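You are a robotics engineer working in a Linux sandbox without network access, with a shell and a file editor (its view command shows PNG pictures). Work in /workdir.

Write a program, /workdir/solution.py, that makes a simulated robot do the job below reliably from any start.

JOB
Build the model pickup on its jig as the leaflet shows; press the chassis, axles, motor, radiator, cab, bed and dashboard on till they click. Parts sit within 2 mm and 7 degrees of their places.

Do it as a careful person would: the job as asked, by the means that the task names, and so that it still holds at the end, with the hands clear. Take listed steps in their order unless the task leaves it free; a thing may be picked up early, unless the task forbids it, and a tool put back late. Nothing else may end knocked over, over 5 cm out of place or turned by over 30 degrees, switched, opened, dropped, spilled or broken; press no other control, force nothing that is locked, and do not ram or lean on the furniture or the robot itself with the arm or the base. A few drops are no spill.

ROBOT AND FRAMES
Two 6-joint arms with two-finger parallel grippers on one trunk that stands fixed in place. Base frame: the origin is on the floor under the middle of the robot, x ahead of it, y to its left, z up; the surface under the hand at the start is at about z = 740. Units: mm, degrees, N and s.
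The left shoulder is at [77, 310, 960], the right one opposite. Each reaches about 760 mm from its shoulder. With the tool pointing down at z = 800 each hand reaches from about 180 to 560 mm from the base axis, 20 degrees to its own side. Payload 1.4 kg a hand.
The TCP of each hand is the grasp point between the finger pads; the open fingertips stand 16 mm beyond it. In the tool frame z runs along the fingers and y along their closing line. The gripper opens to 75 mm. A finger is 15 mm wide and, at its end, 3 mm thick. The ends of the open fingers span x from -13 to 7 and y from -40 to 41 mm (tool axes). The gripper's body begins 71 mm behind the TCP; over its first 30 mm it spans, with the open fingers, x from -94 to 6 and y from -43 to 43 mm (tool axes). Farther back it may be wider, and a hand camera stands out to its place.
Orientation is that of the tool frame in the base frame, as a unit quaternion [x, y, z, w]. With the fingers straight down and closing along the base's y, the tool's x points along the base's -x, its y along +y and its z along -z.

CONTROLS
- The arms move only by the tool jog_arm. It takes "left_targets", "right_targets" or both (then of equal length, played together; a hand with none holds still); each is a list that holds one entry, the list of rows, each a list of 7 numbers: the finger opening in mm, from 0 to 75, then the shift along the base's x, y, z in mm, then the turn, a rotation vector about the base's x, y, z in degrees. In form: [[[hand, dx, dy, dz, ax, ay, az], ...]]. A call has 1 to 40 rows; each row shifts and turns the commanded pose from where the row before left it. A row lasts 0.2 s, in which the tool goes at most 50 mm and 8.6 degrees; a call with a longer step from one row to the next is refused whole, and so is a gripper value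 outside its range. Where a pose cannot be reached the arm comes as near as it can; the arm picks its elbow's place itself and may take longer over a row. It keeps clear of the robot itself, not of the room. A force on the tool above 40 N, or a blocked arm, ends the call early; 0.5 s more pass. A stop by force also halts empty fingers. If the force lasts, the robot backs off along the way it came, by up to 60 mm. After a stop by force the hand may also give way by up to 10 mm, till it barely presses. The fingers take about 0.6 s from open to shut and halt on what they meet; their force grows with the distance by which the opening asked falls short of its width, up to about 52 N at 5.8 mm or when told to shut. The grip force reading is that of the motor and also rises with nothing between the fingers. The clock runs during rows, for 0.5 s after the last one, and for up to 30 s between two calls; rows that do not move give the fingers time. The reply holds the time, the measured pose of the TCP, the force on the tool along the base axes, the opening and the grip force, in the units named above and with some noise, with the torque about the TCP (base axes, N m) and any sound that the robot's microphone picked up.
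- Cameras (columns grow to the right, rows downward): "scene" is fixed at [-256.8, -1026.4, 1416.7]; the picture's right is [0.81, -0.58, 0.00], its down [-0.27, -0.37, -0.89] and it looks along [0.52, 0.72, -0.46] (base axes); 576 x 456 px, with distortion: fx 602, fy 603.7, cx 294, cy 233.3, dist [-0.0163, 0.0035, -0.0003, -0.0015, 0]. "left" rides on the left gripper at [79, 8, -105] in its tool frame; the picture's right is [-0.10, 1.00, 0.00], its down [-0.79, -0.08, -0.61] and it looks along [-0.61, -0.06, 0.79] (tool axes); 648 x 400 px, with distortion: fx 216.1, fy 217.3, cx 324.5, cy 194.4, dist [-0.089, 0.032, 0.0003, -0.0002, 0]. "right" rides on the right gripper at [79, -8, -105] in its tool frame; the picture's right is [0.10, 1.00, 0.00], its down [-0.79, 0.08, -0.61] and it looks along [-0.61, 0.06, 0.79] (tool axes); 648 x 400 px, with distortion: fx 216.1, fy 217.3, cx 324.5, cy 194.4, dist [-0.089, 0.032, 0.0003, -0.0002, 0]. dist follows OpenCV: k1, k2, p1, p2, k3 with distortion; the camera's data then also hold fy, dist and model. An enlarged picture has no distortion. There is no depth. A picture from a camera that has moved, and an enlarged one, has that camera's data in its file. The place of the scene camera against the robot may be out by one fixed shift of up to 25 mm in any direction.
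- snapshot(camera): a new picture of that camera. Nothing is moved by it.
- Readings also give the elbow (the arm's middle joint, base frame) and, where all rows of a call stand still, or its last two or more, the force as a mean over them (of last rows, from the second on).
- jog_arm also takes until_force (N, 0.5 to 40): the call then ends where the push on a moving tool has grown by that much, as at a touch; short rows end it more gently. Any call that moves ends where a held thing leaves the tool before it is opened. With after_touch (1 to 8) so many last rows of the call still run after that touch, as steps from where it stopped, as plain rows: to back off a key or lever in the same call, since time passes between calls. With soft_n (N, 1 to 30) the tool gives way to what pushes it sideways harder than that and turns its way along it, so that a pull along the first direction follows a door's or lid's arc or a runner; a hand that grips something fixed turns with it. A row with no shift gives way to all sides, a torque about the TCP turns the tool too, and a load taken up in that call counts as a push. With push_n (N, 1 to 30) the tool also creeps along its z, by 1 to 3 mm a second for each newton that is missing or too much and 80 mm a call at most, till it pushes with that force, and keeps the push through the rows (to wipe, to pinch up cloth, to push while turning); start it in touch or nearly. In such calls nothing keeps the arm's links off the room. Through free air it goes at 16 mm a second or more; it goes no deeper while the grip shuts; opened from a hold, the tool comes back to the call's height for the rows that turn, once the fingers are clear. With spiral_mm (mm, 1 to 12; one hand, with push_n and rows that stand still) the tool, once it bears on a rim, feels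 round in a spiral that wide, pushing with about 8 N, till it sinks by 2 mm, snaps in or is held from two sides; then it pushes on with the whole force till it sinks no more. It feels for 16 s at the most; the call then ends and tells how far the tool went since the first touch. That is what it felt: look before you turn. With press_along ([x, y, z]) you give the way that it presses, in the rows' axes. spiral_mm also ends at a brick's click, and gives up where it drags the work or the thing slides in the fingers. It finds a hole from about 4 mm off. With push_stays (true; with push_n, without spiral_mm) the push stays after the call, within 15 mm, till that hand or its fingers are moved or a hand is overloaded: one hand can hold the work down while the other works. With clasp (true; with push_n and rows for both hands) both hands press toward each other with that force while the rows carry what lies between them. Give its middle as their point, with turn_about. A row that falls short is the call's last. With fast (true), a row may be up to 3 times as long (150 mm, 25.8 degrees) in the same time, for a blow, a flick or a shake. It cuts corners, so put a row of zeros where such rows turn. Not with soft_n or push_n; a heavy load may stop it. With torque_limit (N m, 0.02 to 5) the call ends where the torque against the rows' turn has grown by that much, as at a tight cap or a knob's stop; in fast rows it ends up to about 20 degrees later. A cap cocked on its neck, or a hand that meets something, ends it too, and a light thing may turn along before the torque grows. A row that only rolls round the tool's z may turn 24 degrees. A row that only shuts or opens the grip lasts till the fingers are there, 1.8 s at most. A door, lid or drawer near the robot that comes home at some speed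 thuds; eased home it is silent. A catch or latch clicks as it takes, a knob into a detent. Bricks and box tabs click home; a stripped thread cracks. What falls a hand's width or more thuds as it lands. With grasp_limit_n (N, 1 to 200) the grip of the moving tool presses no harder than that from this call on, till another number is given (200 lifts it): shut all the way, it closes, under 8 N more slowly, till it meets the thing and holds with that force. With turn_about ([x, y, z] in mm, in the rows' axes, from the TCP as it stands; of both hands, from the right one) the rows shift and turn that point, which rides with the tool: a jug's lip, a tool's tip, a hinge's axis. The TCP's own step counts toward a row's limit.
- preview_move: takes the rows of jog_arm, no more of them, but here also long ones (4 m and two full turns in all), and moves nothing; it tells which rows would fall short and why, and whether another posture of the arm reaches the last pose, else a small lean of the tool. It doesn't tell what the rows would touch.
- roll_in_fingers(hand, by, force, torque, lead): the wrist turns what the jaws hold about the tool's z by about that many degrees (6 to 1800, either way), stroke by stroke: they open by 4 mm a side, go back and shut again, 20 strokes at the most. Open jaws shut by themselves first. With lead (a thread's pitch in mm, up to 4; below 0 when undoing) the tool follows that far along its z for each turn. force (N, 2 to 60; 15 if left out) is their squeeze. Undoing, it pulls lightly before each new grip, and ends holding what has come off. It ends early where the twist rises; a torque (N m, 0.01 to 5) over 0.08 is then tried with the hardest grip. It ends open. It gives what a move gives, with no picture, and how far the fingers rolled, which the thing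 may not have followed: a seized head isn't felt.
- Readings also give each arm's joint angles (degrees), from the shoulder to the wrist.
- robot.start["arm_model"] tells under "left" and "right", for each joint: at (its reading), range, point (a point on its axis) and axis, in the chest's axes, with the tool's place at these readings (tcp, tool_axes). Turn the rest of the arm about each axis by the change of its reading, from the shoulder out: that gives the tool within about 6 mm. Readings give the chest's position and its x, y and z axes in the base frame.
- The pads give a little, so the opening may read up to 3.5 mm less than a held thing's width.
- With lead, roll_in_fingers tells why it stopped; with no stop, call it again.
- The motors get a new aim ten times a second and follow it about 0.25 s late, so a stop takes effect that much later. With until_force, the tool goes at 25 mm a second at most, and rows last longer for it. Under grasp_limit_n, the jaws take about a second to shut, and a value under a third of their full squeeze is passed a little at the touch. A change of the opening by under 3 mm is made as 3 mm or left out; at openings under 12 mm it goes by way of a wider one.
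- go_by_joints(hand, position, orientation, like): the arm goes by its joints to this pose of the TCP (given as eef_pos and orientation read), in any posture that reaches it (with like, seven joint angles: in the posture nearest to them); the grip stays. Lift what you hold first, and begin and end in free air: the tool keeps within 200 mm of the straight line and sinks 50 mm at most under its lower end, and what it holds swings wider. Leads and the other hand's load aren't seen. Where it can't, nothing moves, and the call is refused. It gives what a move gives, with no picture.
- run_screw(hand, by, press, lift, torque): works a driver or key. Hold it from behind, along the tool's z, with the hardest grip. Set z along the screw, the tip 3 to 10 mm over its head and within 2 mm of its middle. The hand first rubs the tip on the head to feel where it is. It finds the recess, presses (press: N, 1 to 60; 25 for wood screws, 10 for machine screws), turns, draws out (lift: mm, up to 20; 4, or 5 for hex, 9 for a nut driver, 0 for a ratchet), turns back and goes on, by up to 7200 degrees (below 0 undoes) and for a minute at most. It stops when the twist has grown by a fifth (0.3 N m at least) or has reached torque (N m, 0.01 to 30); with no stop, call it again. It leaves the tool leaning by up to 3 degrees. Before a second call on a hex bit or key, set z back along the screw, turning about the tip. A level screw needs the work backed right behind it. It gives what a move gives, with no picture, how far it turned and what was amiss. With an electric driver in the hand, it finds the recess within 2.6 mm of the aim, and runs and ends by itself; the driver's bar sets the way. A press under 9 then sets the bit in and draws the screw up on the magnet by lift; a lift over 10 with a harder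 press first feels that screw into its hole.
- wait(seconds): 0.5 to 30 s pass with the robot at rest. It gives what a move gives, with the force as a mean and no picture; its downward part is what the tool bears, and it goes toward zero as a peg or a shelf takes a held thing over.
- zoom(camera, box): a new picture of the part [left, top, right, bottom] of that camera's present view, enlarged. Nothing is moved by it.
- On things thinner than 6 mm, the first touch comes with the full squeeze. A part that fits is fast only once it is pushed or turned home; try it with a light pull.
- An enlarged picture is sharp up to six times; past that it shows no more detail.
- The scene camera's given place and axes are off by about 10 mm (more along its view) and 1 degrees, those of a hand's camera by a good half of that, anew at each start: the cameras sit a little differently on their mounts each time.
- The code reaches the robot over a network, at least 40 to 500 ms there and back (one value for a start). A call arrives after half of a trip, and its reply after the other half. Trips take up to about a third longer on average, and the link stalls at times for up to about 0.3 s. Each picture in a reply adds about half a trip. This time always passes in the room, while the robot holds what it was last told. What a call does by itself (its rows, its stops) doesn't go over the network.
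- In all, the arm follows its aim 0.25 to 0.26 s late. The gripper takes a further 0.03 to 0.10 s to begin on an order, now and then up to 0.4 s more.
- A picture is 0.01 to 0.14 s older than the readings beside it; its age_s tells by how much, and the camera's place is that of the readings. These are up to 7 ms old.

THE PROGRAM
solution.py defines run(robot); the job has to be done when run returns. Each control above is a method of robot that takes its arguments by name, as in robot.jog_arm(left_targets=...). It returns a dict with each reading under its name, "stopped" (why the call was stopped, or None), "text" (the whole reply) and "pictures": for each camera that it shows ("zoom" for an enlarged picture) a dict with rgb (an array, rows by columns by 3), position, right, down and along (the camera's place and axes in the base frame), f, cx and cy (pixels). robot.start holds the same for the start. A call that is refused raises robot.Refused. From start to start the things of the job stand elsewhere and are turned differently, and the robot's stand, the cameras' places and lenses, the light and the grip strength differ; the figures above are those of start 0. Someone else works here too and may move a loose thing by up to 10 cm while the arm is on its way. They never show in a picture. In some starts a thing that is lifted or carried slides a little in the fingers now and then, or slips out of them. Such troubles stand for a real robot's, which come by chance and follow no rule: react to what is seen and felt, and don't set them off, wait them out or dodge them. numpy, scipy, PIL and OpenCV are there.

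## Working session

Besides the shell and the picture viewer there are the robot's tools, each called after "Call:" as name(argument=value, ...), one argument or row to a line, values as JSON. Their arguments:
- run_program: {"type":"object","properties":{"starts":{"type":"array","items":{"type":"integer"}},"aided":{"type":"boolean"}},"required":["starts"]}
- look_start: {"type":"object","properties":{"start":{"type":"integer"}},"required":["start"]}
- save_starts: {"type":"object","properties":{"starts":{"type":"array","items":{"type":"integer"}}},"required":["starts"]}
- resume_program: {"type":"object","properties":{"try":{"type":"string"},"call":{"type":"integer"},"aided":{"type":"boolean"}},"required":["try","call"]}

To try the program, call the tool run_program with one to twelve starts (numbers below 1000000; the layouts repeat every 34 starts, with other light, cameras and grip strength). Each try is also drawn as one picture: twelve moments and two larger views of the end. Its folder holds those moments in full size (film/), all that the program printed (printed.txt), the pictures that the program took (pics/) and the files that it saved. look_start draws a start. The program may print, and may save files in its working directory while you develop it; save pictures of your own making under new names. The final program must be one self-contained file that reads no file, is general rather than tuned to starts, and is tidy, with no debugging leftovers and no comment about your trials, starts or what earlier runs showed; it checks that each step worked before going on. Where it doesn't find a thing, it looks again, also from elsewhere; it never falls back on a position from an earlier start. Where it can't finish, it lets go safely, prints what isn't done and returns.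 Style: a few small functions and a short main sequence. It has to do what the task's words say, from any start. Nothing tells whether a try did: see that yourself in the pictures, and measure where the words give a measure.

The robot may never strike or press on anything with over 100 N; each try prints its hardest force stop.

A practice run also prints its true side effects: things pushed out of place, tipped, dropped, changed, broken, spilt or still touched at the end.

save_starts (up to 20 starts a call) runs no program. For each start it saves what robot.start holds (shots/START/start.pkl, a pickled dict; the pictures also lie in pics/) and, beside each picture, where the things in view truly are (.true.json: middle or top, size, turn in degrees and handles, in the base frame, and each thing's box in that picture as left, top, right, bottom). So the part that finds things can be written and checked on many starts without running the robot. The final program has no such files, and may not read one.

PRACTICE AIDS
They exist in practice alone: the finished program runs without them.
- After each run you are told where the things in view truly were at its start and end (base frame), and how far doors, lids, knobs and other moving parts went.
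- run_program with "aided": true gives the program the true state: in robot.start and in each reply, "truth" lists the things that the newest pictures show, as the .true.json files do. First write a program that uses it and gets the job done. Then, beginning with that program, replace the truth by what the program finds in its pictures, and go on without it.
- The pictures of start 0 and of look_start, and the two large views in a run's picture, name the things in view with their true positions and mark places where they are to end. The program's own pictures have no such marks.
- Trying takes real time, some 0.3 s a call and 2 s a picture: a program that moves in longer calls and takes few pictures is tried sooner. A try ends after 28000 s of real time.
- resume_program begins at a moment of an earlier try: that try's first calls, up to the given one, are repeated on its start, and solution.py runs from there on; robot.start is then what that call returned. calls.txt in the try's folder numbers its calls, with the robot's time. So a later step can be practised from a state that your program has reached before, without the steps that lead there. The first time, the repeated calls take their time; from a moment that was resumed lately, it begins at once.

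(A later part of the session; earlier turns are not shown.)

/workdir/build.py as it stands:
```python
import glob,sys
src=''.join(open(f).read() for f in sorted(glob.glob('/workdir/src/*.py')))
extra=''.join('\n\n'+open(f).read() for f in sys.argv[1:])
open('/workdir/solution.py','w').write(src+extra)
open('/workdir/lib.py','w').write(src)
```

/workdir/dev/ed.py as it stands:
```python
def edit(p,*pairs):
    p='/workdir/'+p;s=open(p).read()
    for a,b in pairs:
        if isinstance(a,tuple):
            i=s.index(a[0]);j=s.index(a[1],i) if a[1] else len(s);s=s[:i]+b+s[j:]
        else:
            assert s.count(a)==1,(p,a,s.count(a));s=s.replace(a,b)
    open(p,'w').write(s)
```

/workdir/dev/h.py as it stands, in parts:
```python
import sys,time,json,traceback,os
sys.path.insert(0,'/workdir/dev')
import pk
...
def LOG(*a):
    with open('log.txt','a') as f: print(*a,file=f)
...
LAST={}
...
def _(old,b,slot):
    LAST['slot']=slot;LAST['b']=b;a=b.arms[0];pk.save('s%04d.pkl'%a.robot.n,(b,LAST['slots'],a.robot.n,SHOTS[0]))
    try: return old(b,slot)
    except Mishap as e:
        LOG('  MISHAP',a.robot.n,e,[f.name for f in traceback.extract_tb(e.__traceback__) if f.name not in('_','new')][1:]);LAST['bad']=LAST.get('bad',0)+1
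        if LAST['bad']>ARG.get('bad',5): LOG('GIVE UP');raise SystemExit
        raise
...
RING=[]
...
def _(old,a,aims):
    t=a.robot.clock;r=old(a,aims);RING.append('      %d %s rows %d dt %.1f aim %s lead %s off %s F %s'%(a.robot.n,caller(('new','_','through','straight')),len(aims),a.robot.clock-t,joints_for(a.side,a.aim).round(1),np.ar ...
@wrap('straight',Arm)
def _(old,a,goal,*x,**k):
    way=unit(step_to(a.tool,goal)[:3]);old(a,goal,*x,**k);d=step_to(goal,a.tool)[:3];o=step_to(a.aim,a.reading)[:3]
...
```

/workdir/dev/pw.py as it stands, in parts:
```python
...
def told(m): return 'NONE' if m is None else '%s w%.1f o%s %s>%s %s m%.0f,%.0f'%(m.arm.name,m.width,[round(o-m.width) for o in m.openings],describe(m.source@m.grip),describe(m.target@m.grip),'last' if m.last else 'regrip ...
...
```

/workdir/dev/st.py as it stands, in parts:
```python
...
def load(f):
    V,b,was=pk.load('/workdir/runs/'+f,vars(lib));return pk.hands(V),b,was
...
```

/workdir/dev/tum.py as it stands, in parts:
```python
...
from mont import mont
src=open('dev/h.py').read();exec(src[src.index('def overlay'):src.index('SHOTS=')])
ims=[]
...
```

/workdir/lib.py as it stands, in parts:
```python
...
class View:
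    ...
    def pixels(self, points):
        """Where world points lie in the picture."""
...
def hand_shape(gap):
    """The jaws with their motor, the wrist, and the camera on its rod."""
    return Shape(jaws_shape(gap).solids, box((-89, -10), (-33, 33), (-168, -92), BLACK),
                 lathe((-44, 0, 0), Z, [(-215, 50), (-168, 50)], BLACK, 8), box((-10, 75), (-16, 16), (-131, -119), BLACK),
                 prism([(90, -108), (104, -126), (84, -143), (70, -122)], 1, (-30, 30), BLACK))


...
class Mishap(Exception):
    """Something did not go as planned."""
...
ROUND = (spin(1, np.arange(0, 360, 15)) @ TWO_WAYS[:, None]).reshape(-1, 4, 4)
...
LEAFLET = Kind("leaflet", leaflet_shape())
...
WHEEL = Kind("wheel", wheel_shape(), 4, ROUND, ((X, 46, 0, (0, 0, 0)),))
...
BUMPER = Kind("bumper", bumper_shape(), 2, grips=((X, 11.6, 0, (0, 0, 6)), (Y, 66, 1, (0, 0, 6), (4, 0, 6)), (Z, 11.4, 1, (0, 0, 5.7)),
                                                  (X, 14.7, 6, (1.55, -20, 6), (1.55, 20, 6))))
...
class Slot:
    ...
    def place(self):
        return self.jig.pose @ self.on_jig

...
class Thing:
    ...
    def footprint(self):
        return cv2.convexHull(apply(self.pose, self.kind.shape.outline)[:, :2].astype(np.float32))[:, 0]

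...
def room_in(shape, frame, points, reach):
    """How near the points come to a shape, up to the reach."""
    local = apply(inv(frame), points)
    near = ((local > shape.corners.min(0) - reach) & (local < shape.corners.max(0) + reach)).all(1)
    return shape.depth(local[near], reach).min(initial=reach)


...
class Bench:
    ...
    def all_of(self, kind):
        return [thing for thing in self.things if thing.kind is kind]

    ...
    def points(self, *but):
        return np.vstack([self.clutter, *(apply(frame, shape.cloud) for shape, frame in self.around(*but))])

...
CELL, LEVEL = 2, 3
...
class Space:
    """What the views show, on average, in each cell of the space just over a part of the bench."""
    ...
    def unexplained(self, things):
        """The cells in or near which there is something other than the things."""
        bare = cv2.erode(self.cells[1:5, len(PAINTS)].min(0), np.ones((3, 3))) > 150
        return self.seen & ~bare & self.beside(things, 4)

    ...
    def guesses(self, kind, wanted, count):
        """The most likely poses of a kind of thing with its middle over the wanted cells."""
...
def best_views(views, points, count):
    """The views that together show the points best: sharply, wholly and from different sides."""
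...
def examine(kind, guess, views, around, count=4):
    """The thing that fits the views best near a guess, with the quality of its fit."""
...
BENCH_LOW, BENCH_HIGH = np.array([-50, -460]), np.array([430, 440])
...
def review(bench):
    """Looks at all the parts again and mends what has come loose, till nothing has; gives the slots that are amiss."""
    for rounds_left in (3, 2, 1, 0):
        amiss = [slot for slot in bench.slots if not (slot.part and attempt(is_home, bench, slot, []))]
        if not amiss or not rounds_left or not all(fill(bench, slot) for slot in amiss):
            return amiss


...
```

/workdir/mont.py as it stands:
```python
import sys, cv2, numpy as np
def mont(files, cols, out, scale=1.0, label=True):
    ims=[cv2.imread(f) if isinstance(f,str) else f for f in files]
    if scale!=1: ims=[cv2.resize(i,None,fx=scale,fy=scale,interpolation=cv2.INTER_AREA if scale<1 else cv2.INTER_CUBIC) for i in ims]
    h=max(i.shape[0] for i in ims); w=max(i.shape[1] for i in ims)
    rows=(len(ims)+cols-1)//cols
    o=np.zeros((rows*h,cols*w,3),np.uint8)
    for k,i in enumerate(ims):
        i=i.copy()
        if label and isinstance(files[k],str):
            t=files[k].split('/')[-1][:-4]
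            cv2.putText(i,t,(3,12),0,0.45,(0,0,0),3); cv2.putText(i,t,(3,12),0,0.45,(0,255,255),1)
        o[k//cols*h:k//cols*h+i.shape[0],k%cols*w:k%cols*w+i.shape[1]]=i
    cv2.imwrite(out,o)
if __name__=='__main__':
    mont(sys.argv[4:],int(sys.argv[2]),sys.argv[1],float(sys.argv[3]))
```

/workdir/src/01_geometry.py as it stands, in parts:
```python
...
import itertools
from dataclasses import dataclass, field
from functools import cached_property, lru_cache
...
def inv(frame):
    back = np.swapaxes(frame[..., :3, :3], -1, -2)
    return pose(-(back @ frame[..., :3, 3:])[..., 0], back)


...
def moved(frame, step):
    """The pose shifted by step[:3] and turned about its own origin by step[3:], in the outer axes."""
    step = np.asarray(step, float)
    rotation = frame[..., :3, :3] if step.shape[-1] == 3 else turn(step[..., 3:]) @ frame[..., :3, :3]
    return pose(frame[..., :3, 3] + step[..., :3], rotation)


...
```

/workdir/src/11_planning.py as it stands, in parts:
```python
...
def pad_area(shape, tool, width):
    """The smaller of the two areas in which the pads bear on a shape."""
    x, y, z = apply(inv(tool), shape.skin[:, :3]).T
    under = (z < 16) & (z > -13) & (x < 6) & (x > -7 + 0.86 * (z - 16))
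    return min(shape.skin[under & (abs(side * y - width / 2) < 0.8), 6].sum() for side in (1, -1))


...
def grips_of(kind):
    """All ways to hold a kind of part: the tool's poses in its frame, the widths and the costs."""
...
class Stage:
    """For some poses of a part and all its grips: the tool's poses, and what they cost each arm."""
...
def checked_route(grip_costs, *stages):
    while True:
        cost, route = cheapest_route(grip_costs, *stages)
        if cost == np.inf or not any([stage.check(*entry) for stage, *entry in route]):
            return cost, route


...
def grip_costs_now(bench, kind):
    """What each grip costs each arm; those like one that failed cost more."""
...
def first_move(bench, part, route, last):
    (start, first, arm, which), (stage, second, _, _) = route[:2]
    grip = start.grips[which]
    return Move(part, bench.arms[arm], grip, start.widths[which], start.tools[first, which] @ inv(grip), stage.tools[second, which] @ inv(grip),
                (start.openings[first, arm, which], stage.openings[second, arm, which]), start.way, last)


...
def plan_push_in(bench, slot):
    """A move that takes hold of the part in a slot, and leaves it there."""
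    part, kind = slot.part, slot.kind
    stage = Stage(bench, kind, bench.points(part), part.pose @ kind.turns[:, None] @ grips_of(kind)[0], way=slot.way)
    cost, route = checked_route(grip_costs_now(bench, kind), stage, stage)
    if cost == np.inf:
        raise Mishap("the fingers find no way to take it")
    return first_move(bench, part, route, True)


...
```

```bash
cd /workdir && export OMP_NUM_THREADS=1 OPENBLAS_NUM_THREADS=1; cat > /tmp/e.py <<'E'
import sys;sys.path.insert(0,'/workdir/dev')
from ed import edit
edit('src/11_planning.py',
('''    """A move that takes hold of the part in a slot, and leaves it there."""
    part, kind = slot.part, slot.kind
    stage = Stage(bench, kind, bench.points(part), part.pose @ kind.turns[:, None] @ grips_of(kind)[0], way=slot.way)
    cost, route = checked_route(grip_costs_now(bench, kind), stage, stage)
    if cost == np.inf:
        raise Mishap("the fingers find no way to take it")
    return first_move(bench, part, route, True)
''','''    """A move that takes hold of the wheel in a slot, by the outer part of its tread, and leaves it there."""
    wheel, outward = slot.part, 4 * slot.way
    stage = Stage(bench, WHEEL, bench.points(wheel), moved(wheel.pose, outward) @ ROUND[:, None] @ grips_of(WHEEL)[0], way=slot.way)
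    cost, route = checked_route(grip_costs_now(bench, WHEEL), stage, stage)
    if cost == np.inf:
        raise Mishap("the fingers find no way to take it")
    move = first_move(bench, wheel, route, True)
    source = moved(move.source, -outward)
    return replace(move, source=source, grip=inv(source) @ move.source @ move.grip)
'''))
edit('dev/h.py',("""        LOG('  MISHAP',a.robot.n,e,""","""        if 'met' in str(e): LOG('\\n'.join(LAST.get('ring',[])))
        LOG('  MISHAP',a.robot.n,e,"""),
("""del RING[:-9];return r""","""del RING[:-9]
    if a.held_up: LAST['ring']=RING[-3:]
    return r"""))
E
python /tmp/e.py; head -20 src/01_geometry.py; sed -i 's/from dataclasses import dataclass, field/from dataclasses import dataclass, field, replace/' src/01_geometry.py; python build.py dev/h.py
cat > /tmp/p2.py <<'E'
import sys,glob,re;sys.path[:0]=['/workdir','/workdir/dev']
from pw import *
for r in sys.argv[1:]:
    b,slots,n,_=pk.load('/workdir/runs/%s/review.pkl'%r,vars(lib));b.slots=slots
    for s in slots[3:7]:
        s.part.built_in=False;s.part.pose=moved(s.place,2*s.way);t=time.time();m=plan_push_in(b,s);T=m.source@m.grip
        print(r,s.place[:2,3],told(m),'room %.1f %.1f'%tuple(room_in(hand_shape(o),T,b.points(s.part),8) for o in(46,m.openings[0])),'pad %.0f'%pad_area(WHEEL.shape,m.grip,46),'%.0fs'%(time.time()-t));s.part.built_in=True
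E
(python /tmp/p2.py 051_start82 > /tmp/a.txt 2>&1 & python /tmp/p2.py 051_start70 > /tmp/b.txt 2>&1; wait); cat /tmp/a.txt /tmp/b.txt
```

```text
"""Builds the model pickup on its jig.

The world frame is that of the cutting mat: the origin lies in the middle of its near edge, x points
away from the robot, y to the left, z up from its top. The mat's grid tells where a hand's camera
truly is, and shape models of the parts, fitted to the edges in the pictures, tell where the parts are.
Lengths are in mm, angles in degrees.
"""
import itertools
from dataclasses import dataclass, field
from functools import cached_property, lru_cache

import cv2
import numpy as np
from scipy import ndimage
from scipy.optimize import milp
from scipy.spatial import ConvexHull, cKDTree
from scipy.spatial.transform import Rotation

cv2.setNumThreads(1)
norm = np.linalg.norm
051_start82 [173.4  98.1] left w46.0 o[14, 14] 0/20>0/20 last m47,46 room 5.0 6.9 pad 84 8s
051_start82 [257.4  98.1] left w46.0 o[14, 14] 0/10>0/10 last m48,48 room 6.7 7.8 pad 100 2s
051_start82 [173.4 -87.9] right w46.0 o[14, 14] -5/25>-5/25 last m54,53 room 4.0 3.7 pad 56 17s
051_start82 [257.4 -87.9] right w46.0 o[14, 14] 0/10>0/10 last m36,35 room 6.7 6.7 pad 96 4s
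051_start70 [172.7  97.9] left w46.0 o[14, 14] 0/20>0/20 last m51,52 room 5.0 6.9 pad 84 3s
051_start70 [256.7  98.3] left w46.0 o[8, 8] 0/30>0/30 last m30,27 room 3.1 4.2 pad 104 4s
051_start70 [173.7 -88.1] right w46.0 o[14, 14] 0/30>0/30 last m62,63 room 6.8 6.8 pad 68 5s
051_start70 [257.7 -87.7] right w46.0 o[14, 14] -17/62>-17/62 last m38,38 room 2.1 8.0 pad 100 16s
```

```bash
cd /workdir && cat src/10_survey.py; sed -n 2p runs/051_start70/log.txt | cut -c250-900; sed -n '648,692p' runs/051_start70/log.txt | grep -v likeliest | cut -c1-200
```

```text
# ---------------------------------------------------------------- taking stock

FIRST_LOOKS = [((310, 200, 970), 0, -5, 0), ((330, 330, 940), 50, -5, 0), ((300, 120, 930), -50, -5, 15),
               ((380, 200, 920), 0, 15, -20), ((350, 80, 900), 100, 0, 0)]
BENCH_LOW, BENCH_HIGH = np.array([-50, -460]), np.array([430, 440])


def find_leaflet(views):
    """The leaflet, which faces the robot, or None. Its foot tells little of how far to the side it stands."""
    space = Space(views, (100, -350), (500, 350))
    guesses = [guess for _, guess in space.guesses(LEAFLET, np.ones_like(space.seen), 30) if guess[0, 0] > 0.7][:2]
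    found = [examine(LEAFLET, guess @ pose(shift * Y), views, ()) for guess in guesses for shift in range(-60, 61, 20)]
    return max((thing for thing in found if thing.quality > FAIR), key=lambda thing: thing.quality, default=None)


def get_bearings(bench):
    """From high up, lets each arm learn from the mat's grid where it is, and finds the leaflet, which stands
    in the arms' way. Gives the pictures."""
    for arm in bench.arms:
        arm.through([joints_for(arm.side, parked(arm))])
        arm.anchor()
    for shift in ((0, 0, 0), (40, 30, 10), (-30, -40, 30), (-30, 60, 20)):
        views = []
        for arm in bench.arms:
            arm.forget()
            for place, yaw, lean, sideways in FIRST_LOOKS:
                tool = tool_down(np.add(place, shift) * (1, -arm.side, 1), yaw * arm.side, lean, sideways * arm.side)
                arm.through([joints_for(arm.side, tool)])
                views += [view for view in [arm.look()] if view.sure]
            arm.through([joints_for(arm.side, parked(arm))])
        right, left = (apply(arm.calibration.base, shoulder(arm.side)) - shoulder(arm.side) for arm in bench.arms)
        leaflet = all(len(arm.calibration.sights) > 2 for arm in bench.arms) and norm(right - left) < 15 and find_leaflet(views)
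        if leaflet:
            bench.things.append(leaflet)
            return views
    raise Mishap("the mat and the leaflet are not to be seen")


def look_over(bench, low, high, looks, views):
    """Adds so many pictures of a part of the bench with each arm that it concerns, each with two enlargements."""
    spots = np.array([(x, y, 10.0) for x in np.linspace(low[0] + 50, high[0] - 50, 5) for y in np.linspace(low[1] + 60, high[1] - 60, 9)])
    spots, views = spots[room_from(bench.all_of(LEAFLET), spots) > 0], list(views)
    for arm in bench.arms:
        own = spots[spots[:, 1] * arm.side < 50]
        tools = bench.vantages(arm, own[::len(own) // 12 + 1], 270) if len(own) else ()
        for _ in range(looks if len(tools) else 0):
            view = bench.go_and_look(arm, tools[room_below(hand_shape(OPEN).outline, tools) > 90], own, views)
            if view and view.sure:
                views += [view, *(arm.enlarge(view, view.size * [(left, 0), (left + 0.5, 0.5)]) for left in (0, 0.5))]
    return views


def find_clutter(views, things):
    """Points on whatever else stands on the table: no view sees the bare bench through it. It may overhang a little."""
    cells = np.moveaxis(np.mgrid[0:80:6, 0:500:4, -580:580:4], 0, -1)[..., [1, 2, 0]].astype(np.float32)
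    solid = np.ones(cells.shape[:3], bool) & (room_from(things, cells[0].reshape(-1, 3)).reshape(cells.shape[1:3]) > 12)
    for view in (view.straightened() for view in views if view.dist.any()):
        bare = paint_odds(view, edges_in(view)[0] @ view.camera[:3, :3].T, paints=(), table=ANY_TABLE)[..., 0] * view.shown
        bare = cv2.erode(bare.astype(np.uint8), np.ones((5, 5)), borderValue=0)
        solid &= sample(bare, view.pixels(cells).reshape(-1, cells.shape[2], 2)).reshape(solid.shape) < 190
    solid = ndimage.binary_opening(solid, np.ones((3, 3, 3)))
    solid = ndimage.binary_dilation(np.cumprod(solid, 0), np.ones((1, 3, 3)), 9, solid)
    return cells[solid & ~ndimage.binary_erosion(solid)].astype(float)


def take_stock(bench, views=()):
    """Looks over the whole bench and finds anew all things that are not yet built in."""
    views = look_over(bench, BENCH_LOW, BENCH_HIGH, 7, views)
    space = Space(views, BENCH_LOW, BENCH_HIGH)
    bench.things = [thing for thing in bench.things if not thing.loose]
    for kinds in ([JIG, RACK], PARTS):
        found, bench.suspects = find_things(space, views, bench.missing(kinds), bench.things)
        bench.things += found
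    bench.clutter = find_clutter(views, bench.things)


def look_around(bench, place):
    """Looks for missing parts about the place where one of them was last."""
    low, high = np.maximum(place[:2] - 180, BENCH_LOW).round(), np.minimum(place[:2] + 180, BENCH_HIGH).round()
    views = look_over(bench, low, high, 4, ())
    space = Space(views, low, high)
    found, suspects = find_things(space, views, bench.missing(PARTS), bench.things)
    bench.add(found)
    bench.suspects[:0] = suspects
tor q64 (-5,41) up0.97; radiator q73 (215,122) up0.00; cab q71 (247,-195); seat q70 (357,-256); seat q71 (37,-117); dashboard q72 (50,-44); windshield q70 (84,-249); tank q61 (314,-342); roll bar q64 (-16,-166); bumper q77 (91,177) suspects bed q44 (106,-338) bumper q33 (334,97) bumper q30 (334,178)
  stock 192 take_stock 58s missing [] clutter 11884 bumper q46 (328,81) up-0.90 suspects 
  inspect 192 bumper False q0.45 [341.9  82.6  10.3] up0.01  [  -0.2    0.8   -2.8    4.8 -115.6   -3.3] 4 views 57s 
  stock 194 look_around 37s missing ['bumper'] clutter 11884  suspects bumper q38 (329,169) bumper q39 (330,168) bumper q35 (363,212)
  inspect 194 bumper False q0.60 [329.7 153.1   9. ] up1.00  [  -9.4  -16.3   -6.   127.     1.7 -125.7] 2 views 38s 
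  inspect 195 bumper False q0.56 [360.2 208.5  28.1] up0.06 ASKEW [ 29.9  31.1  28.4 -84.6  24.1  29.5] 4 views 50s 
  inspect 196 bumper True q0.53 [367.5 202.3  21.2] up0.06 ASKEW [  5.5  -9.2  12.1   9.9 -46.8 -14.6] 4 views 50s 
  inspect 197 bumper False q0.52 [341.4 167.1  12.3] up0.05  [-32.1 -42.9  -8.3 -38.5  35.5  73. ] 4 views 53s 
  stock 199 look_around 41s missing ['bumper'] clutter 11884  suspects bumper q35 (326,106)
  inspect 199 bumper False q0.52 [328.4 177.7   8.1] up0.01  [-14.9  70.2   0.7   0.   -1.1 173.3] 4 views 40s 
  MISHAP 2590 no bumper is to be seen ['locate']
  stock 201 take_stock 56s missing [] clutter 13425 bumper q65 (193,380) up0.98 suspects 
  inspect 201 bumper True q0.71 [193. 381.   6.] up0.99 ASKEW [-0.5  0.7  1.1  3.6  2.6 -0.6] 2 views 11s 
  plan bumper left w11.6 o[14, 14] 50/7>-120/10 regrip [29.7 15.2] m33,42 7.6s
```

```bash
cd /workdir && cat src/09_finding.py
```

```text
# ---------------------------------------------------------------- finding things

# Mean and spread of log(red / green), log(blue / green) and log(green), each against the mat's.
PAINTS = np.array([(-0.11, -0.37, -0.7, 0.05, 0.10, 0.55), (-0.11, -0.40, 0.7, 0.05, 0.07, 0.30), (-0.09, -0.33, 0.2, 0.06, 0.16, 0.60),
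                   (-0.12, -0.36, 0.4, 0.05, 0.09, 0.55), (1.00, -0.45, -0.7, 0.45, 0.28, 0.70), (0.12, -1.40, 0.0, 0.13, 0.45, 0.80),
                   (0.15, -0.85, 0.1, 0.09, 0.17, 0.65), (0.02, -0.65, 0.2, 0.10, 0.14, 0.80), (-0.5, -0.08, 0.2, 0.15, 0.11, 0.60),
                   (-0.23, -0.30, 0.1, 0.08, 0.13, 0.45)], np.float32)
MAT_TONES = np.array([(0, 0, 0, 0.035, 0.07, 0.25), (0.02, 0.06, -0.5, 0.04, 0.08, 0.3)], np.float32)
LIT_TABLE, ANY_TABLE = np.array([(-0.02, -0.62, 0.6, 0.05, 0.09, 0.3), (-0.02, -0.68, 0.6, 0.09, 0.08, 0.6)], np.float32)
EDGE_WAYS = np.r_[spin(2, np.arange(8) * 22.5)[:, :3, 0], [Z]]
CELL, LEVEL = 2, 3
RIMS = (-X, 0, 0), (Y, MAT_HALF_WIDTH, 0), (-Y, MAT_HALF_WIDTH, 0), (-X, TABLE_RIM, -MAT_THICKNESS)


def paint_odds(view, ways, pixels=..., paints=PAINTS, table=LIT_TABLE):
    """For pixels that look along these ways, and each paint: how much more they look like that paint than like
    the bare bench (0 to 255); last, how much they look like the bare bench."""
    behind = view.camera[:3, 3] - ways * (view.camera[2, 3] / np.minimum(ways[..., 2:], -1e-3))
    red, green, blue = np.moveaxis(np.log(cv2.GaussianBlur(view.rgb, (0, 0), 0.7)[pixels].astype(np.float32) + 4) - view.mat, -1, 0)
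    hues = red - green, blue - green, green
    *paints, lit, shaded, wood = (np.exp(-0.5 * sum(((hue - mean) / spread) ** 2 for hue, mean, spread in zip(hues, row, row[3:])))
                                  for row in (*paints, *MAT_TONES, table))
    bare = 3 * ((lit + shaded) * on_mat(behind, 4) + wood * ~on_mat(behind, -4))
    return 255 * np.stack([paint / (paint + bare * (k != WOOD) + 0.05) for k, paint in enumerate(paints)] + [bare / (bare + 0.1)], -1)


def edges_in(view):
    """For each pixel of a straightened view: its ray, how clear an edge it lies on (0 to 1), and the direction across that."""
    rows, columns = np.indices(view.size[::-1], np.float32)
    rays = unit(np.dstack([(np.dstack([columns, rows]) - view.centre) / view.focal, 1 + 0 * rows])).astype(np.float32)
    dx, dy = (cv2.Sobel(tones(view), -1, *order, scale=1 / 8) for order in ((1, 0), (0, 1)))
    xx, yy, xy = ((a * b).sum(2) for a, b in ((dx, dx), (dy, dy), (dx, dy)))
    strength = np.sqrt(xx + yy)
    strength = np.maximum(strength - 0.6 * cv2.blur(strength, (9, 9)) - 0.015, 0)
    return rays, strength / (strength + 0.04), np.arctan2(2 * xy, xx - yy) / 2


def clues(view):
    """The paints' odds and the strength of edges along each of the edge ways, as planes of a picture, all
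    weighed by how well the pixels see the bench; last, that weight."""
    rays, strength, angle = edges_in(view)
    down = -rays @ view.camera[2, :3].astype(np.float32)
    weight = np.clip((down - 0.4) / 0.35, 0, 1) * down * np.float32(view.focal[0] / view.camera[2, 3])
    weight *= cv2.erode(view.shown, np.ones((7, 7)))
    across = unit(np.cross(rays, np.dstack([-np.sin(angle), np.cos(angle), 0 * angle])))
    ways = (EDGE_WAYS @ view.camera[:3, :3]).T.astype(np.float32)
    match = np.maximum(1 - (across @ ways) ** 2 / (0.16 * (1.02 - (rays @ ways) ** 2)), 0)
    width = 2 * round(1.2 * view.focal[0] / view.camera[2, 3]) + 1
    edges = cv2.dilate(match * 255 * strength[..., None], cv2.getStructuringElement(cv2.MORPH_ELLIPSE, (width, width)))
    return np.dstack([paint_odds(view, rays @ view.camera[:3, :3].T), edges, 1 + 0 * down]) * weight[..., None]


class Space:
    """What the views show, on average, in each cell of the space just over a part of the bench."""

    def __init__(self, views, low, high):
        self.low, size = np.array(low, float), tuple(np.subtract(high, low).astype(int) // CELL)
        self.places = np.dstack(np.meshgrid(*(start + CELL * np.arange(count) for start, count in zip(low, size))))
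        heights = np.arange(-MAT_THICKNESS, 49, LEVEL)
        sums = np.zeros((len(heights), size[1], size[0], len(PAINTS) + len(EDGE_WAYS) + 2), np.float32)
        for view in map(View.straightened, views):
            planes, lens = clues(view), view.lens @ inv(view.camera)[:3]
            for total, z in zip(sums, heights):
                warp = lens @ np.array([[CELL, 0, low[0]], [0, CELL, low[1]], [0, 0, z], [0, 0, 1]])
                total += cv2.warpPerspective(planes, warp, size, flags=cv2.INTER_LINEAR | cv2.WARP_INVERSE_MAP)
        means = np.moveaxis(np.array([(total[..., :-1] / (total[..., -1:] + 0.1)).astype(np.uint8) for total in sums]), -1, 1)
        self.ground, steps = ground(self.places), MAT_THICKNESS // LEVEL
        self.cells = np.ascontiguousarray(np.where(self.ground == 0, means[steps:], means[:-steps]))
        self.seen = (sums[steps, ..., -1] > 0.3) & (self.places[..., 0] > -TABLE_RIM - 12)

    def beside(self, things, margin):
        """The cells that lie by a margin outside of the things' footprints."""
        covered = np.zeros(self.seen.shape, np.uint8)
        for thing in things:
            cv2.fillConvexPoly(covered, np.rint((thing.footprint - self.low) / CELL).astype(np.int32), 1)
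        return cv2.distanceTransform(1 - covered, cv2.DIST_L2, 3) > margin / CELL

    def unexplained(self, things):
        """The cells in or near which there is something other than the things."""
        bare = cv2.erode(self.cells[1:5, len(PAINTS)].min(0), np.ones((3, 3))) > 150
        return self.seen & ~bare & self.beside(things, 4)

    def match(self, marks, yaws, cells):
        """The mean of the planes at the marks (x, y, z, plane), turned by the yaws and set at the cells."""
        turns, which = np.unique(yaws, return_inverse=True)
        dx, dy, level = np.moveaxis(np.rint(apply(spin(2, turns), marks[:, :3]) / (CELL, CELL, LEVEL)), -1, 0)
        first = len(PAINTS) + 1
        planes = np.where((marks[:, 3] >= first) & (marks[:, 3] < first + 8),
                          first + np.rint(marks[:, 3] - first + turns[:, None] / 22.5) % 8, marks[:, 3])
        offsets = (np.stack([level, planes, dy, dx], -1) @ self.cells.strides).astype(np.int32)
        total = np.zeros(np.broadcast_shapes(which.shape, cells.shape), np.int16)
        for offset in offsets.T:
            total += self.cells.take(offset[which] + cells, mode="clip")
        return total / np.float32(255 * len(marks))

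    def scores(self, kind, rest, wanted):
        """For the wanted cells, how well a kind of thing in one of its rests fits there, and at which yaw."""
        frame, marks = kind.rests[rest][0], pattern(kind, rest)
        alike = np.sum((frame @ kind.turns)[:, 2, :3] @ frame[2, :3] > 0.99)
        yaws = np.linspace(0, 360 / alike, int(np.clip(1.6 * kind.shape.radius, 36, 120) / alike) + 2)[:-1, None]
        cells = np.flatnonzero(wanted).astype(np.int32)[None]
        for every, keep in ((12, 40000), (4, 6000), (1, 6000)):
            on_edges, on_skin, beside = (self.match(some[every // 2::every], yaws, cells) for some in marks)
            score = (on_edges + 0.5 * (on_skin - beside)).ravel()
            best = np.argpartition(-score, min(keep, len(score) - 1))[:keep]
            yaws, cells = (np.broadcast_to(values, on_edges.shape).ravel()[best] for values in (yaws, cells))
        order = np.argsort(score[best])
        found = np.zeros((2, wanted.size))
        found[:, cells[order]] = score[best][order], yaws[order]
        return found.reshape(2, *wanted.shape)

    def guesses(self, kind, wanted, count):
        """The most likely poses of a kind of thing with its middle over the wanted cells."""
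        width = 2 * int(kind.shape.radius / CELL / 2) + 1
        wanted = wanted & (cv2.dilate(self.cells[1:8, main_paint(kind)].max(0), np.ones((width, width))) > 60)
        found = []
        for rest, (frame, _) in enumerate(kind.rests if wanted.any() else ()):
            score, yaw = self.scores(kind, rest, wanted)
            found += [(score[at] + 0.03 * (rest == 0), spin(2, yaw[at], (*self.places[at], self.ground[at])) @ frame)
                      for at in map(tuple, np.argwhere((score > 0.25) & (score >= cv2.dilate(score, np.ones((9, 9))))))]
        return sorted(found, key=lambda guess: -guess[0])[:count]


def spread_out(rows, weights, count):
    """So many of the rows, drawn evenly by their weights."""
    sums = np.cumsum(weights, dtype=float)
    return rows[np.searchsorted(sums, (np.arange(count) + 0.5) / count * sums[-1])]


@lru_cache(None)
def pattern(kind, rest):
    """Marks (x, y, z, plane) for a thing at rest as seen from above: on its edges, on its skin, and beside it."""
    shape, frame = kind.shape, kind.rests[rest][0]
    ways = np.r_[[Z], (spin(2, np.arange(15, 360, 60)) @ spin(1, 30))[:, :3, 2]]
    eyes = apply(inv(frame), 1000 * ways)
    edges = np.vstack([shape.seen_edges(eye) for eye in eyes])
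    along, places = edges[:, 4:7] @ frame[:3, :3].T, apply(frame, edges[:, :3])
    upright = abs(along[:, 2]) > 0.85
    way = np.where(upright, 8, np.degrees(np.arctan2(along[:, 1], along[:, 0])) / 22.5 % 8 * 0.999)
    weights = edges[:, 3] * np.where(upright, 0.5, abs(along[:, 2]) < 0.45) * (places[:, 2] < 48)
    on_edges = spread_out(np.c_[places, len(PAINTS) + 1 + way], weights, 80)
    skins = [shape.seen_paint(eye, frame[2, :3], 3) for eye in eyes]
    weights = np.concatenate([skin[:, 3:6] @ unit(eye) for skin, eye in zip(skins, eyes)]).clip(0)
    skin = np.vstack(skins)
    places = apply(frame, skin[:, :3])
    on_skin = spread_out(np.c_[places, skin[:, 7]], weights * (places[:, 2] < 48), 50)
    beside = np.repeat(on_edges[:, :3], 8, 0) + 5 * np.tile(spin(2, np.arange(0, 360, 45))[:, :3, 0], (len(on_edges), 1))
    covered = np.mean([shape.hides(apply(inv(frame), beside - 100 * way), eye) for way, eye in zip(ways, eyes)], 0)
    paint = np.bincount(on_skin[:, 3].astype(int)).argmax()
    return on_edges, on_skin, spread_out(np.c_[beside, np.full(len(beside), paint)], (covered < 0.3) * (1 - covered), 40)


def main_paint(kind):
    return np.bincount(pattern(kind, 0)[1][:, 3].astype(int)).argmax()


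def best_views(views, points, count):
    """The views that together show the points best: sharply, wholly and from different sides."""
    middle = points.mean(0)
    ways = np.array([view.camera[:3, 3] - middle for view in views]).reshape(-1, 3)
    worth = np.array([view.focal[0] * view.inside(view.pixels(points)).mean() ** 3 for view in views]) / norm(ways, axis=1)
    worth = np.sqrt(worth) * np.clip(unit(ways)[:, 2] - 0.2, 0.01, 0.5)
    checked, chosen = np.zeros(len(views), bool), []
    while len(chosen) < count and worth.max(initial=0) > 0.02:
        k = worth.argmax()
        if checked[k]:
            chosen.append(views[k])
            worth *= 1 - np.exp(12 * (unit(ways) @ unit(ways[k]) - 1))
        else:
            worth[k] *= in_sight(views[k], points, ()).mean() ** 3
            checked[k] = True
    return chosen


def paint_support(shape, frame, views, around):
    """How well the pictures' colours agree with those of the shape, from 0 to 1."""
    total = np.array([0, 1e-6])
    for view in views:
        eye = apply(inv(frame), view.camera[:3, 3])
        skin = shape.seen_paint(eye, frame[2, :3], len(shape.skin) // 400 + 1)
        skin = skin[in_sight(view, apply(frame, skin[:, :3]), around)]
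        points, weight = apply(frame, skin[:, :3]), (skin[:, 3:6] * unit(eye - skin[:, :3])).sum(1)
        odds = paint_odds(view, points - view.camera[:3, 3], tuple(np.rint(view.pixels(points)).astype(int).T[::-1]))
        total += weight @ odds[np.arange(len(skin)), skin[:, 7].astype(int)] / 255, weight.sum()
    return total[0] / total[1]


def askew(kind, frame):
    """Whether a pose is none in which a kind of thing lies flat on the bench."""
    step = step_to(settled(kind, frame), frame)
    return max(step[2], norm(step[3:])) > 5


def distinct(kind, frames):
    """The poses without those that are much like an earlier one."""
    found = []
    for frame in frames:
        if all(norm(step_to(other @ kind.turns, frame) * np.repeat([1, 0.3], 3), axis=1).min() > 4 for other in found):
            found.append(frame)
    return found


def ways_to_lie(kind, frame):
    """A pose, and the same tipped over the mat's rim or the table's edge if it is near them; each with its doubt."""
    shape, found = kind.shape, []
    if askew(kind, frame):
        return [(frame, doubt(1.5, 1.5, 1.5, *[100 / shape.radius] * 3))]
    middle, corners = apply(frame, shape.middle), apply(frame, shape.outline)
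    for outward, rim, height in RIMS:
        beyond = corners @ outward - rim
        if beyond.min() < 4 and middle @ outward - rim > -6:
            for tilt in (0, 11, 22):
                tipped = stepped(shape, frame, np.r_[0, 0, 0, tilt * np.cross(Z, outward)])
                lowest = (apply(tipped, shape.outline)[:, 2].min() + MAT_THICKNESS) if tilt and not height else 0
                found.append((moved(tipped, -lowest * Z), doubt(2.5, 2.5, 2.5, 5, 5, 6)))
    loose = np.clip(shape.radius / 25, 1.5, 6)
    spread = doubt(loose, loose, 2 if kind is WHEEL else 0.6, *np.minimum((1, 1, 5), np.array((50, 50, 200)) / shape.radius))
    return found or [(frame, spread)]


def examine(kind, guess, views, around, count=4):
    """The thing that fits the views best near a guess, with the quality of its fit."""
    shape, fits = kind.shape, []
    points = Thing(kind, guess).samples
    views = best_views(views, points[points[:, 2] < 120], count)
    for start, spread in ways_to_lie(kind, guess) if views else ():
        frame, _, support = fit(shape, start, views, spread, around)
        fits.append(Thing(kind, frame, np.nan_to_num(support) + 0.3 * (paint_support(shape, frame, views, around) - 0.6)))
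    return max(fits, key=lambda thing: thing.quality, default=Thing(kind, guess))


def clash(first, second):
    """Whether two things cannot both be there."""
    (low, high), (other_low, other_high) = first.heights, second.heights
    if {first.kind, second.kind} == {WHEEL, RACK} or low > other_high or other_low > high:
        return False
    shared = cv2.intersectConvexConvex(first.footprint, second.footprint)[0]
    return shared > 0.25 * min(cv2.contourArea(first.footprint), cv2.contourArea(second.footprint))


def choose(candidates, missing):
    """The candidates that together explain the pictures best, with no more of a kind than are missing."""
    candidates = [thing for thing in candidates if thing.quality > FAIR]
    if not candidates:
        return []
    rows = [[thing.kind is kind for thing in candidates] for kind in missing]
    rows += [[thing in pair for thing in candidates] for pair in itertools.combinations(candidates, 2) if clash(*pair)]
    most = [*missing.values(), *[1] * (len(rows) - len(missing))]
    gains = np.array([thing.evidence for thing in candidates])
    taken = milp(-gains, integrality=1, bounds=(0, 1), constraints=(np.array(rows, float), 0, most)).x
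    return [thing for thing, share in zip(candidates, taken) if share > 0.5]


def find_things(space, views, missing, known):
    """Finds things, so many of each kind as are missing, beside those that are known. Gives them, and as
    suspects the other candidates for which there is room, best first."""
    candidates, found = [], []
    for _ in range(3):
        there = known + found
        for kind, count in missing.items():
            wanted = space.unexplained([thing for thing in there if (thing.kind, kind) != (RACK, WHEEL)]) if kind.grips else space.seen
            for _, guess in space.guesses(kind, wanted, count + 2):
                candidate = examine(kind, guess, views, [(thing.kind.shape, thing.pose) for thing in there])
                if not any(clash(candidate, thing) for thing in known):
                    candidates.append(candidate)
        found = choose(candidates, missing)
        if sum(thing.quality > GOOD for thing in found) == sum(missing.values()):
            break
    suspects = []
    for candidate in sorted(candidates, key=lambda thing: -thing.quality):
        rivals = found + [suspect for suspect in suspects if suspect.kind is candidate.kind]
        if candidate.quality > 0.28 and not any(clash(candidate, thing) for thing in rivals):
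            suspects.append(candidate)
    return found, suspects
```

```bash
cd /workdir && export OMP_NUM_THREADS=1 OPENBLAS_NUM_THREADS=1; cat > /tmp/s.py <<'E'
import sys;sys.path[:0]=['/workdir','/workdir/dev']
from pw import *
views,b,was=pk.load('/workdir/runs/051_start70/'+sys.argv[1],vars(lib));print(len(views))
sp=Space(views,BENCH_LOW,BENCH_HIGH);there=[t for t in b.things if not(t.kind is BUMPER and t.quality<.5)]
w=sp.unexplained(there);i=np.rint((np.array([193,381])-sp.low)/CELL).astype(int);print('wanted',w[i[1],i[0]],'seen',sp.seen[i[1],i[0]],b.all_of(LEAFLET)[0].footprint.round())
for s,g in sp.guesses(BUMPER,w,12):
    t=examine(BUMPER,g,views,[(t.kind.shape,t.pose) for t in there]);print('%.2f'%s,Thing(BUMPER,g).middle,'q%.2f'%t.quality,t.middle)
E
(python /tmp/s.py stock001.pkl > /tmp/a.txt 2>&1 & python /tmp/s.py stock192.pkl > /tmp/b.txt 2>&1; wait); cat /tmp/a.txt /tmp/b.txt
```

```text
51
wanted True seen True [[ 494. -213.]
 [ 493.  207.]
 [ 490.  207.]
 [ 340.  206.]
 [ 341. -214.]
 [ 343. -214.]]
0.59 [335.2  97.9   8.2] q0.33 [334.1  98.    8.7]
0.58 [327.7  99.9   7.4] q0.27 [322.9  97.9   6.2]
0.58 [332.8  81.9   8.2] q0.31 [330.8  81.4   8.7]
0.56 [335.2 177.9   8.2] q0.29 [334.3 178.9   8.9]
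0.54 [336.3 117.9   7.4] q0.34 [338.8 117.2   5.4]
0.53 [330.  164.    5.9] q0.39 [329.5 163.2   4.6]
0.53 [332.   75.8   5.9] q0.37 [330.7  76.2   4.4]
0.53 [329.7 182.1   7.4] q0.30 [328.9 180.    7.5]
0.53 [332.3 168.    7.4] q0.33 [333.7 169.1   7.4]
0.52 [332.  151.8   5.9] q0.38 [330.2 152.    3.8]
0.51 [335.2 125.9   8.2] q0.30 [334.2 126.6   8.7]
0.51 [336.3 137.9   7.4] q0.31 [336.1 138.2   7.1]
42
wanted False seen True [[ 494. -213.]
 [ 493.  207.]
 [ 490.  207.]
 [ 340.  206.]
 [ 341. -214.]
 [ 343. -214.]]
0.51 [363.  213.9   7.4] q0.35 [363.1 211.9   8.1]
0.51 [330.   82.    5.9] q0.33 [329.5  84.1   6.5]
0.49 [364.7 212.1   5.9] q0.43 [365.  211.7   6.7]
0.49 [332.8  81.9   8.2] q0.31 [333.8  82.1   6.8]
0.49 [330.   94.    5.9] q0.32 [329.3  94.7   6.6]
0.49 [366.8 215.8   7.4] q0.39 [366.3 214.2   7.9]
0.49 [336.3  86.3   7.4] q0.29 [334.9  86.5   5.6]
0.49 [ 330.  -178.     5.9] q0.27 [ 330.  -178.     2.6]
0.47 [368.5 216.9   8.2] q0.39 [366.  214.5   9.4]
0.47 [331.7 122.1   7.4] q0.26 [331.8 120.8   6.6]
0.47 [330.  116.    5.9] q0.31 [329.5 117.    5.9]
0.46 [331.7 106.1   7.4] q0.27 [331.2 103.8   5.8]
```

```bash
cd /workdir && export OMP_NUM_THREADS=1 OPENBLAS_NUM_THREADS=1; cat > /tmp/s.py <<'E'
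import sys;sys.path[:0]=['/workdir','/workdir/dev']
from pw import *
from mont import mont
ims=[]
for f in('stock001.pkl','stock192.pkl'):
  views,b,was=pk.load('/workdir/runs/051_start70/'+f,vars(lib))
  for P in([193,381,5],[332,120,5])[:2 if '001' in f else 1]:
    pts=np.array(P)+25*np.array([X,Y,-X,-Y,0*X])
    for v in (best_views(views,pts,4)+[None]*4)[:4]:
        if v is None: ims.append(np.zeros((300,300,3),np.uint8));continue
        c=v.pixels(pts[-1:])[0];r=max(np.ptp(v.pixels(pts),axis=0).max()*1.2,10)
        M=np.array([[150/r,0,150-c[0]*150/r],[0,150/r,150-c[1]*150/r]]);ims.append(cv2.warpAffine(v.rgb[...,::-1].copy(),M,(300,300),flags=cv2.INTER_CUBIC))
mont(ims,4,'/workdir/m.png')
E
python /tmp/s.py
```

```text
(no output)
```

View /workdir/m.png

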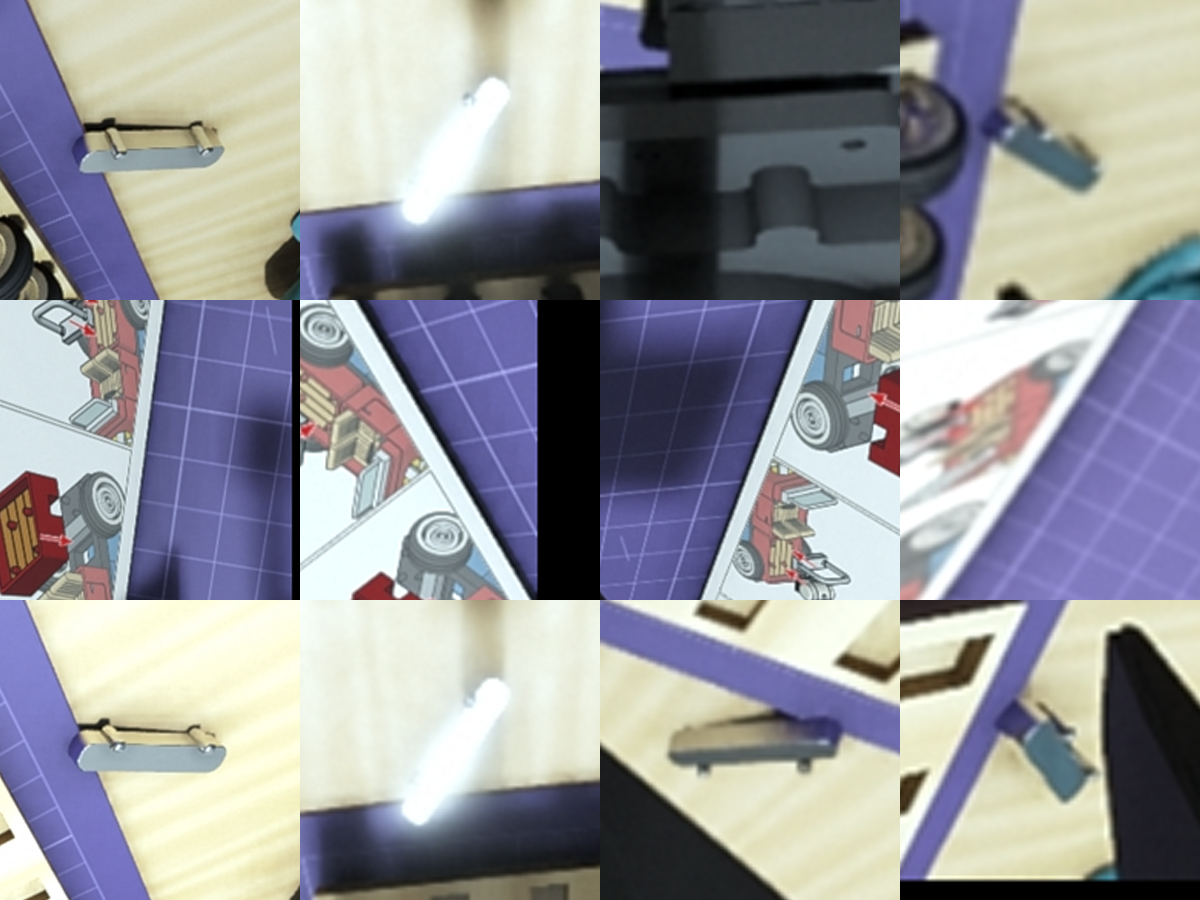

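```bash
cd /workdir && grep -H "bearings" runs/04[4-9]*/log.txt runs/051*/log.txt | sed 's/runs.//; s/.log.txt.*leaflet//; s/np.float64//g; s/array//' | awk '{printf "%s%s", $0, (NR%2? "  |  ":"\n")}' | cut -c1-200; grep -n -A8 "def leaflet_shape" src/04_parts.py; cat src/09b_tumbled.py | head -5; grep -n "FAIR\b.*=" src/*.py | head -3
```

```text
044_start35 (([331.3,  -0.7,  -1.2]), array([0.1, 0.2, 0.4]), (0.84))  |  044_start36 (([331.4,   1.4,  -1.2]), array([-0.2,  0.1, -0.5]), (0.84))
044_start37 (([331.4,  -0.4,  -1.1]), array([0. , 0.2, 0.2]), (0.87))  |  044_start39 (([331.3,   0.5,  -0.7]), array([-0.1,  0.1, -0.1]), (0.85))
044_start41 (([335.8,  -2. ,  -3.4]), array([-0.3,  0.1, -0.1]), (0.87))  |  044_start42 (([331.6,  -1.1,  -1.6]), array([0.1, 0.3, 0.5]), (0.82))
045_start41 (([335.8,  -2.4,  -3.5]), array([-0.3,  0.1, -0.1]), (0.86))  |  045_start43 (([331.4,   0.8,  -0.4]), array([-0.1, -0.1, -0.2]), (0.88))
045_start45 (([336.4,  -2.9,  -4.1]), array([-0.3,  0.2, -0.4]), (0.88))  |  045_start46 (([331.6,  -0.6,  -0.7]), array([0.1, 0.1, 0.3]), (0.82))
045_start47 (([331.5,   1.5,  -1.1]), array([-0.2,  0. , -0.4]), (0.81))  |  045_start50 (([331.3,   0.3,  -0.1]), array([-0. , -0.1, -0.1]), (0.9))
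046_start41 (([335.8,  -2.1,  -3.4]), array([-0.3,  0.1, -0.1]), (0.86))  |  046_start47 (([331.4,   1.4,  -1. ]), array([-0.2,  0. , -0.5]), (0.8))
046_start48 (([331.4,   0.5,  -0.7]), array([ 0.1, -0.1,  0.1]), (0.89))  |  046_start49 (([331.3,   0.5,  -0.2]), array([-0.1, -0.1, -0. ]), (0.89))
046_start50 (([331.3,   0.4,  -0.1]), array([-0.1, -0.1, -0.1]), (0.91))  |  046_start53 (([331. ,  -0.4,  -0.3]), array([0.1, 0. , 0.2]), (0.88))
049_start47 (([332.5,   1.2,  -1.6]), array([-0.4,  0. , -0.7]), (0.8))  |  049_start48 (([331.4,   0.4,  -0.6]), array([ 0.1, -0.1,  0.1]), (0.89))
049_start49 (([331.3,   0.5,  -0.2]), array([-0.1, -0.1, -0. ]), (0.88))  |  049_start50 (([331.3,   0.3,  -0.1]), array([-0.1, -0.1, -0.1]), (0.91))
049_start77 (([331.3,   0.8,  -0.5]), array([-0.1, -0.1, -0.1]), (0.81))  |  049_start85 (([331.1,   0.5,  -0.1]), array([-0. , -0.1, -0. ]), (0.87))
051_start69 (([331.3,  -0.8,  -1. ]), array([0.1, 0.2, 0.4]), (0.84))  |  051_start70 (([337.3,  -4.1,  -3.8]), array([-0.1,  0. ,  0.1]), (0.73))
051_start77 (([331.3,   0.7,  -0.6]), array([-0. , -0.1, -0.1]), (0.81))  |  051_start82 (([331.3,   0.3,  -0.2]), array([-0.1, -0.1, -0. ]), (0.89))
051_start83 (([331.1,  -0.1,   0. ]), array([ 0. , -0.1,  0. ]), (0.88))  |  051_start84 (([331.2,   0.6,  -0.2]), array([-0.1, -0.1, -0.1]), (0.88))
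106:def leaflet_shape():
107-    return Shape([Solid(apply(spin(1, 30), box((0, 3), (-210, 210), (6, 307), WHITE)[0].corners), WHITE)])
108-
109-
110-@lru_cache(None)
111-def jaws_shape(gap):
112-    """The jaws in the tool's frame. A finger's sections are: z, its back in x, and its inner and outer face in y."""
113-    sections = [(16, -7, 0, 2.8), (-13, -32, 0, 8), (-34, -57, 1.8, 17), (-50, -93, 3, 25), (-72, -96, 3, 26)]
114-    fingers = [Solid([(x, side * (gap / 2 + y), z) for z, back, *ys in pair for x in (back, 6) for y in ys], BLACK)


# ---------------------------------------------------------------- finding a part that lies anyhow

EYE_WAYS = (spin(2, np.arange(90) * 137.5) @ spin(1, np.degrees(np.arccos(np.linspace(-0.99, 0.99, 90)))))[:, :3, 2]
src/06_fitting.py:5:GOOD, FAIR, POOR = 0.58, 0.45, 0.4
src/10_survey.py:15:    return max((thing for thing in found if thing.quality > FAIR), key=lambda thing: thing.quality, default=None)
```

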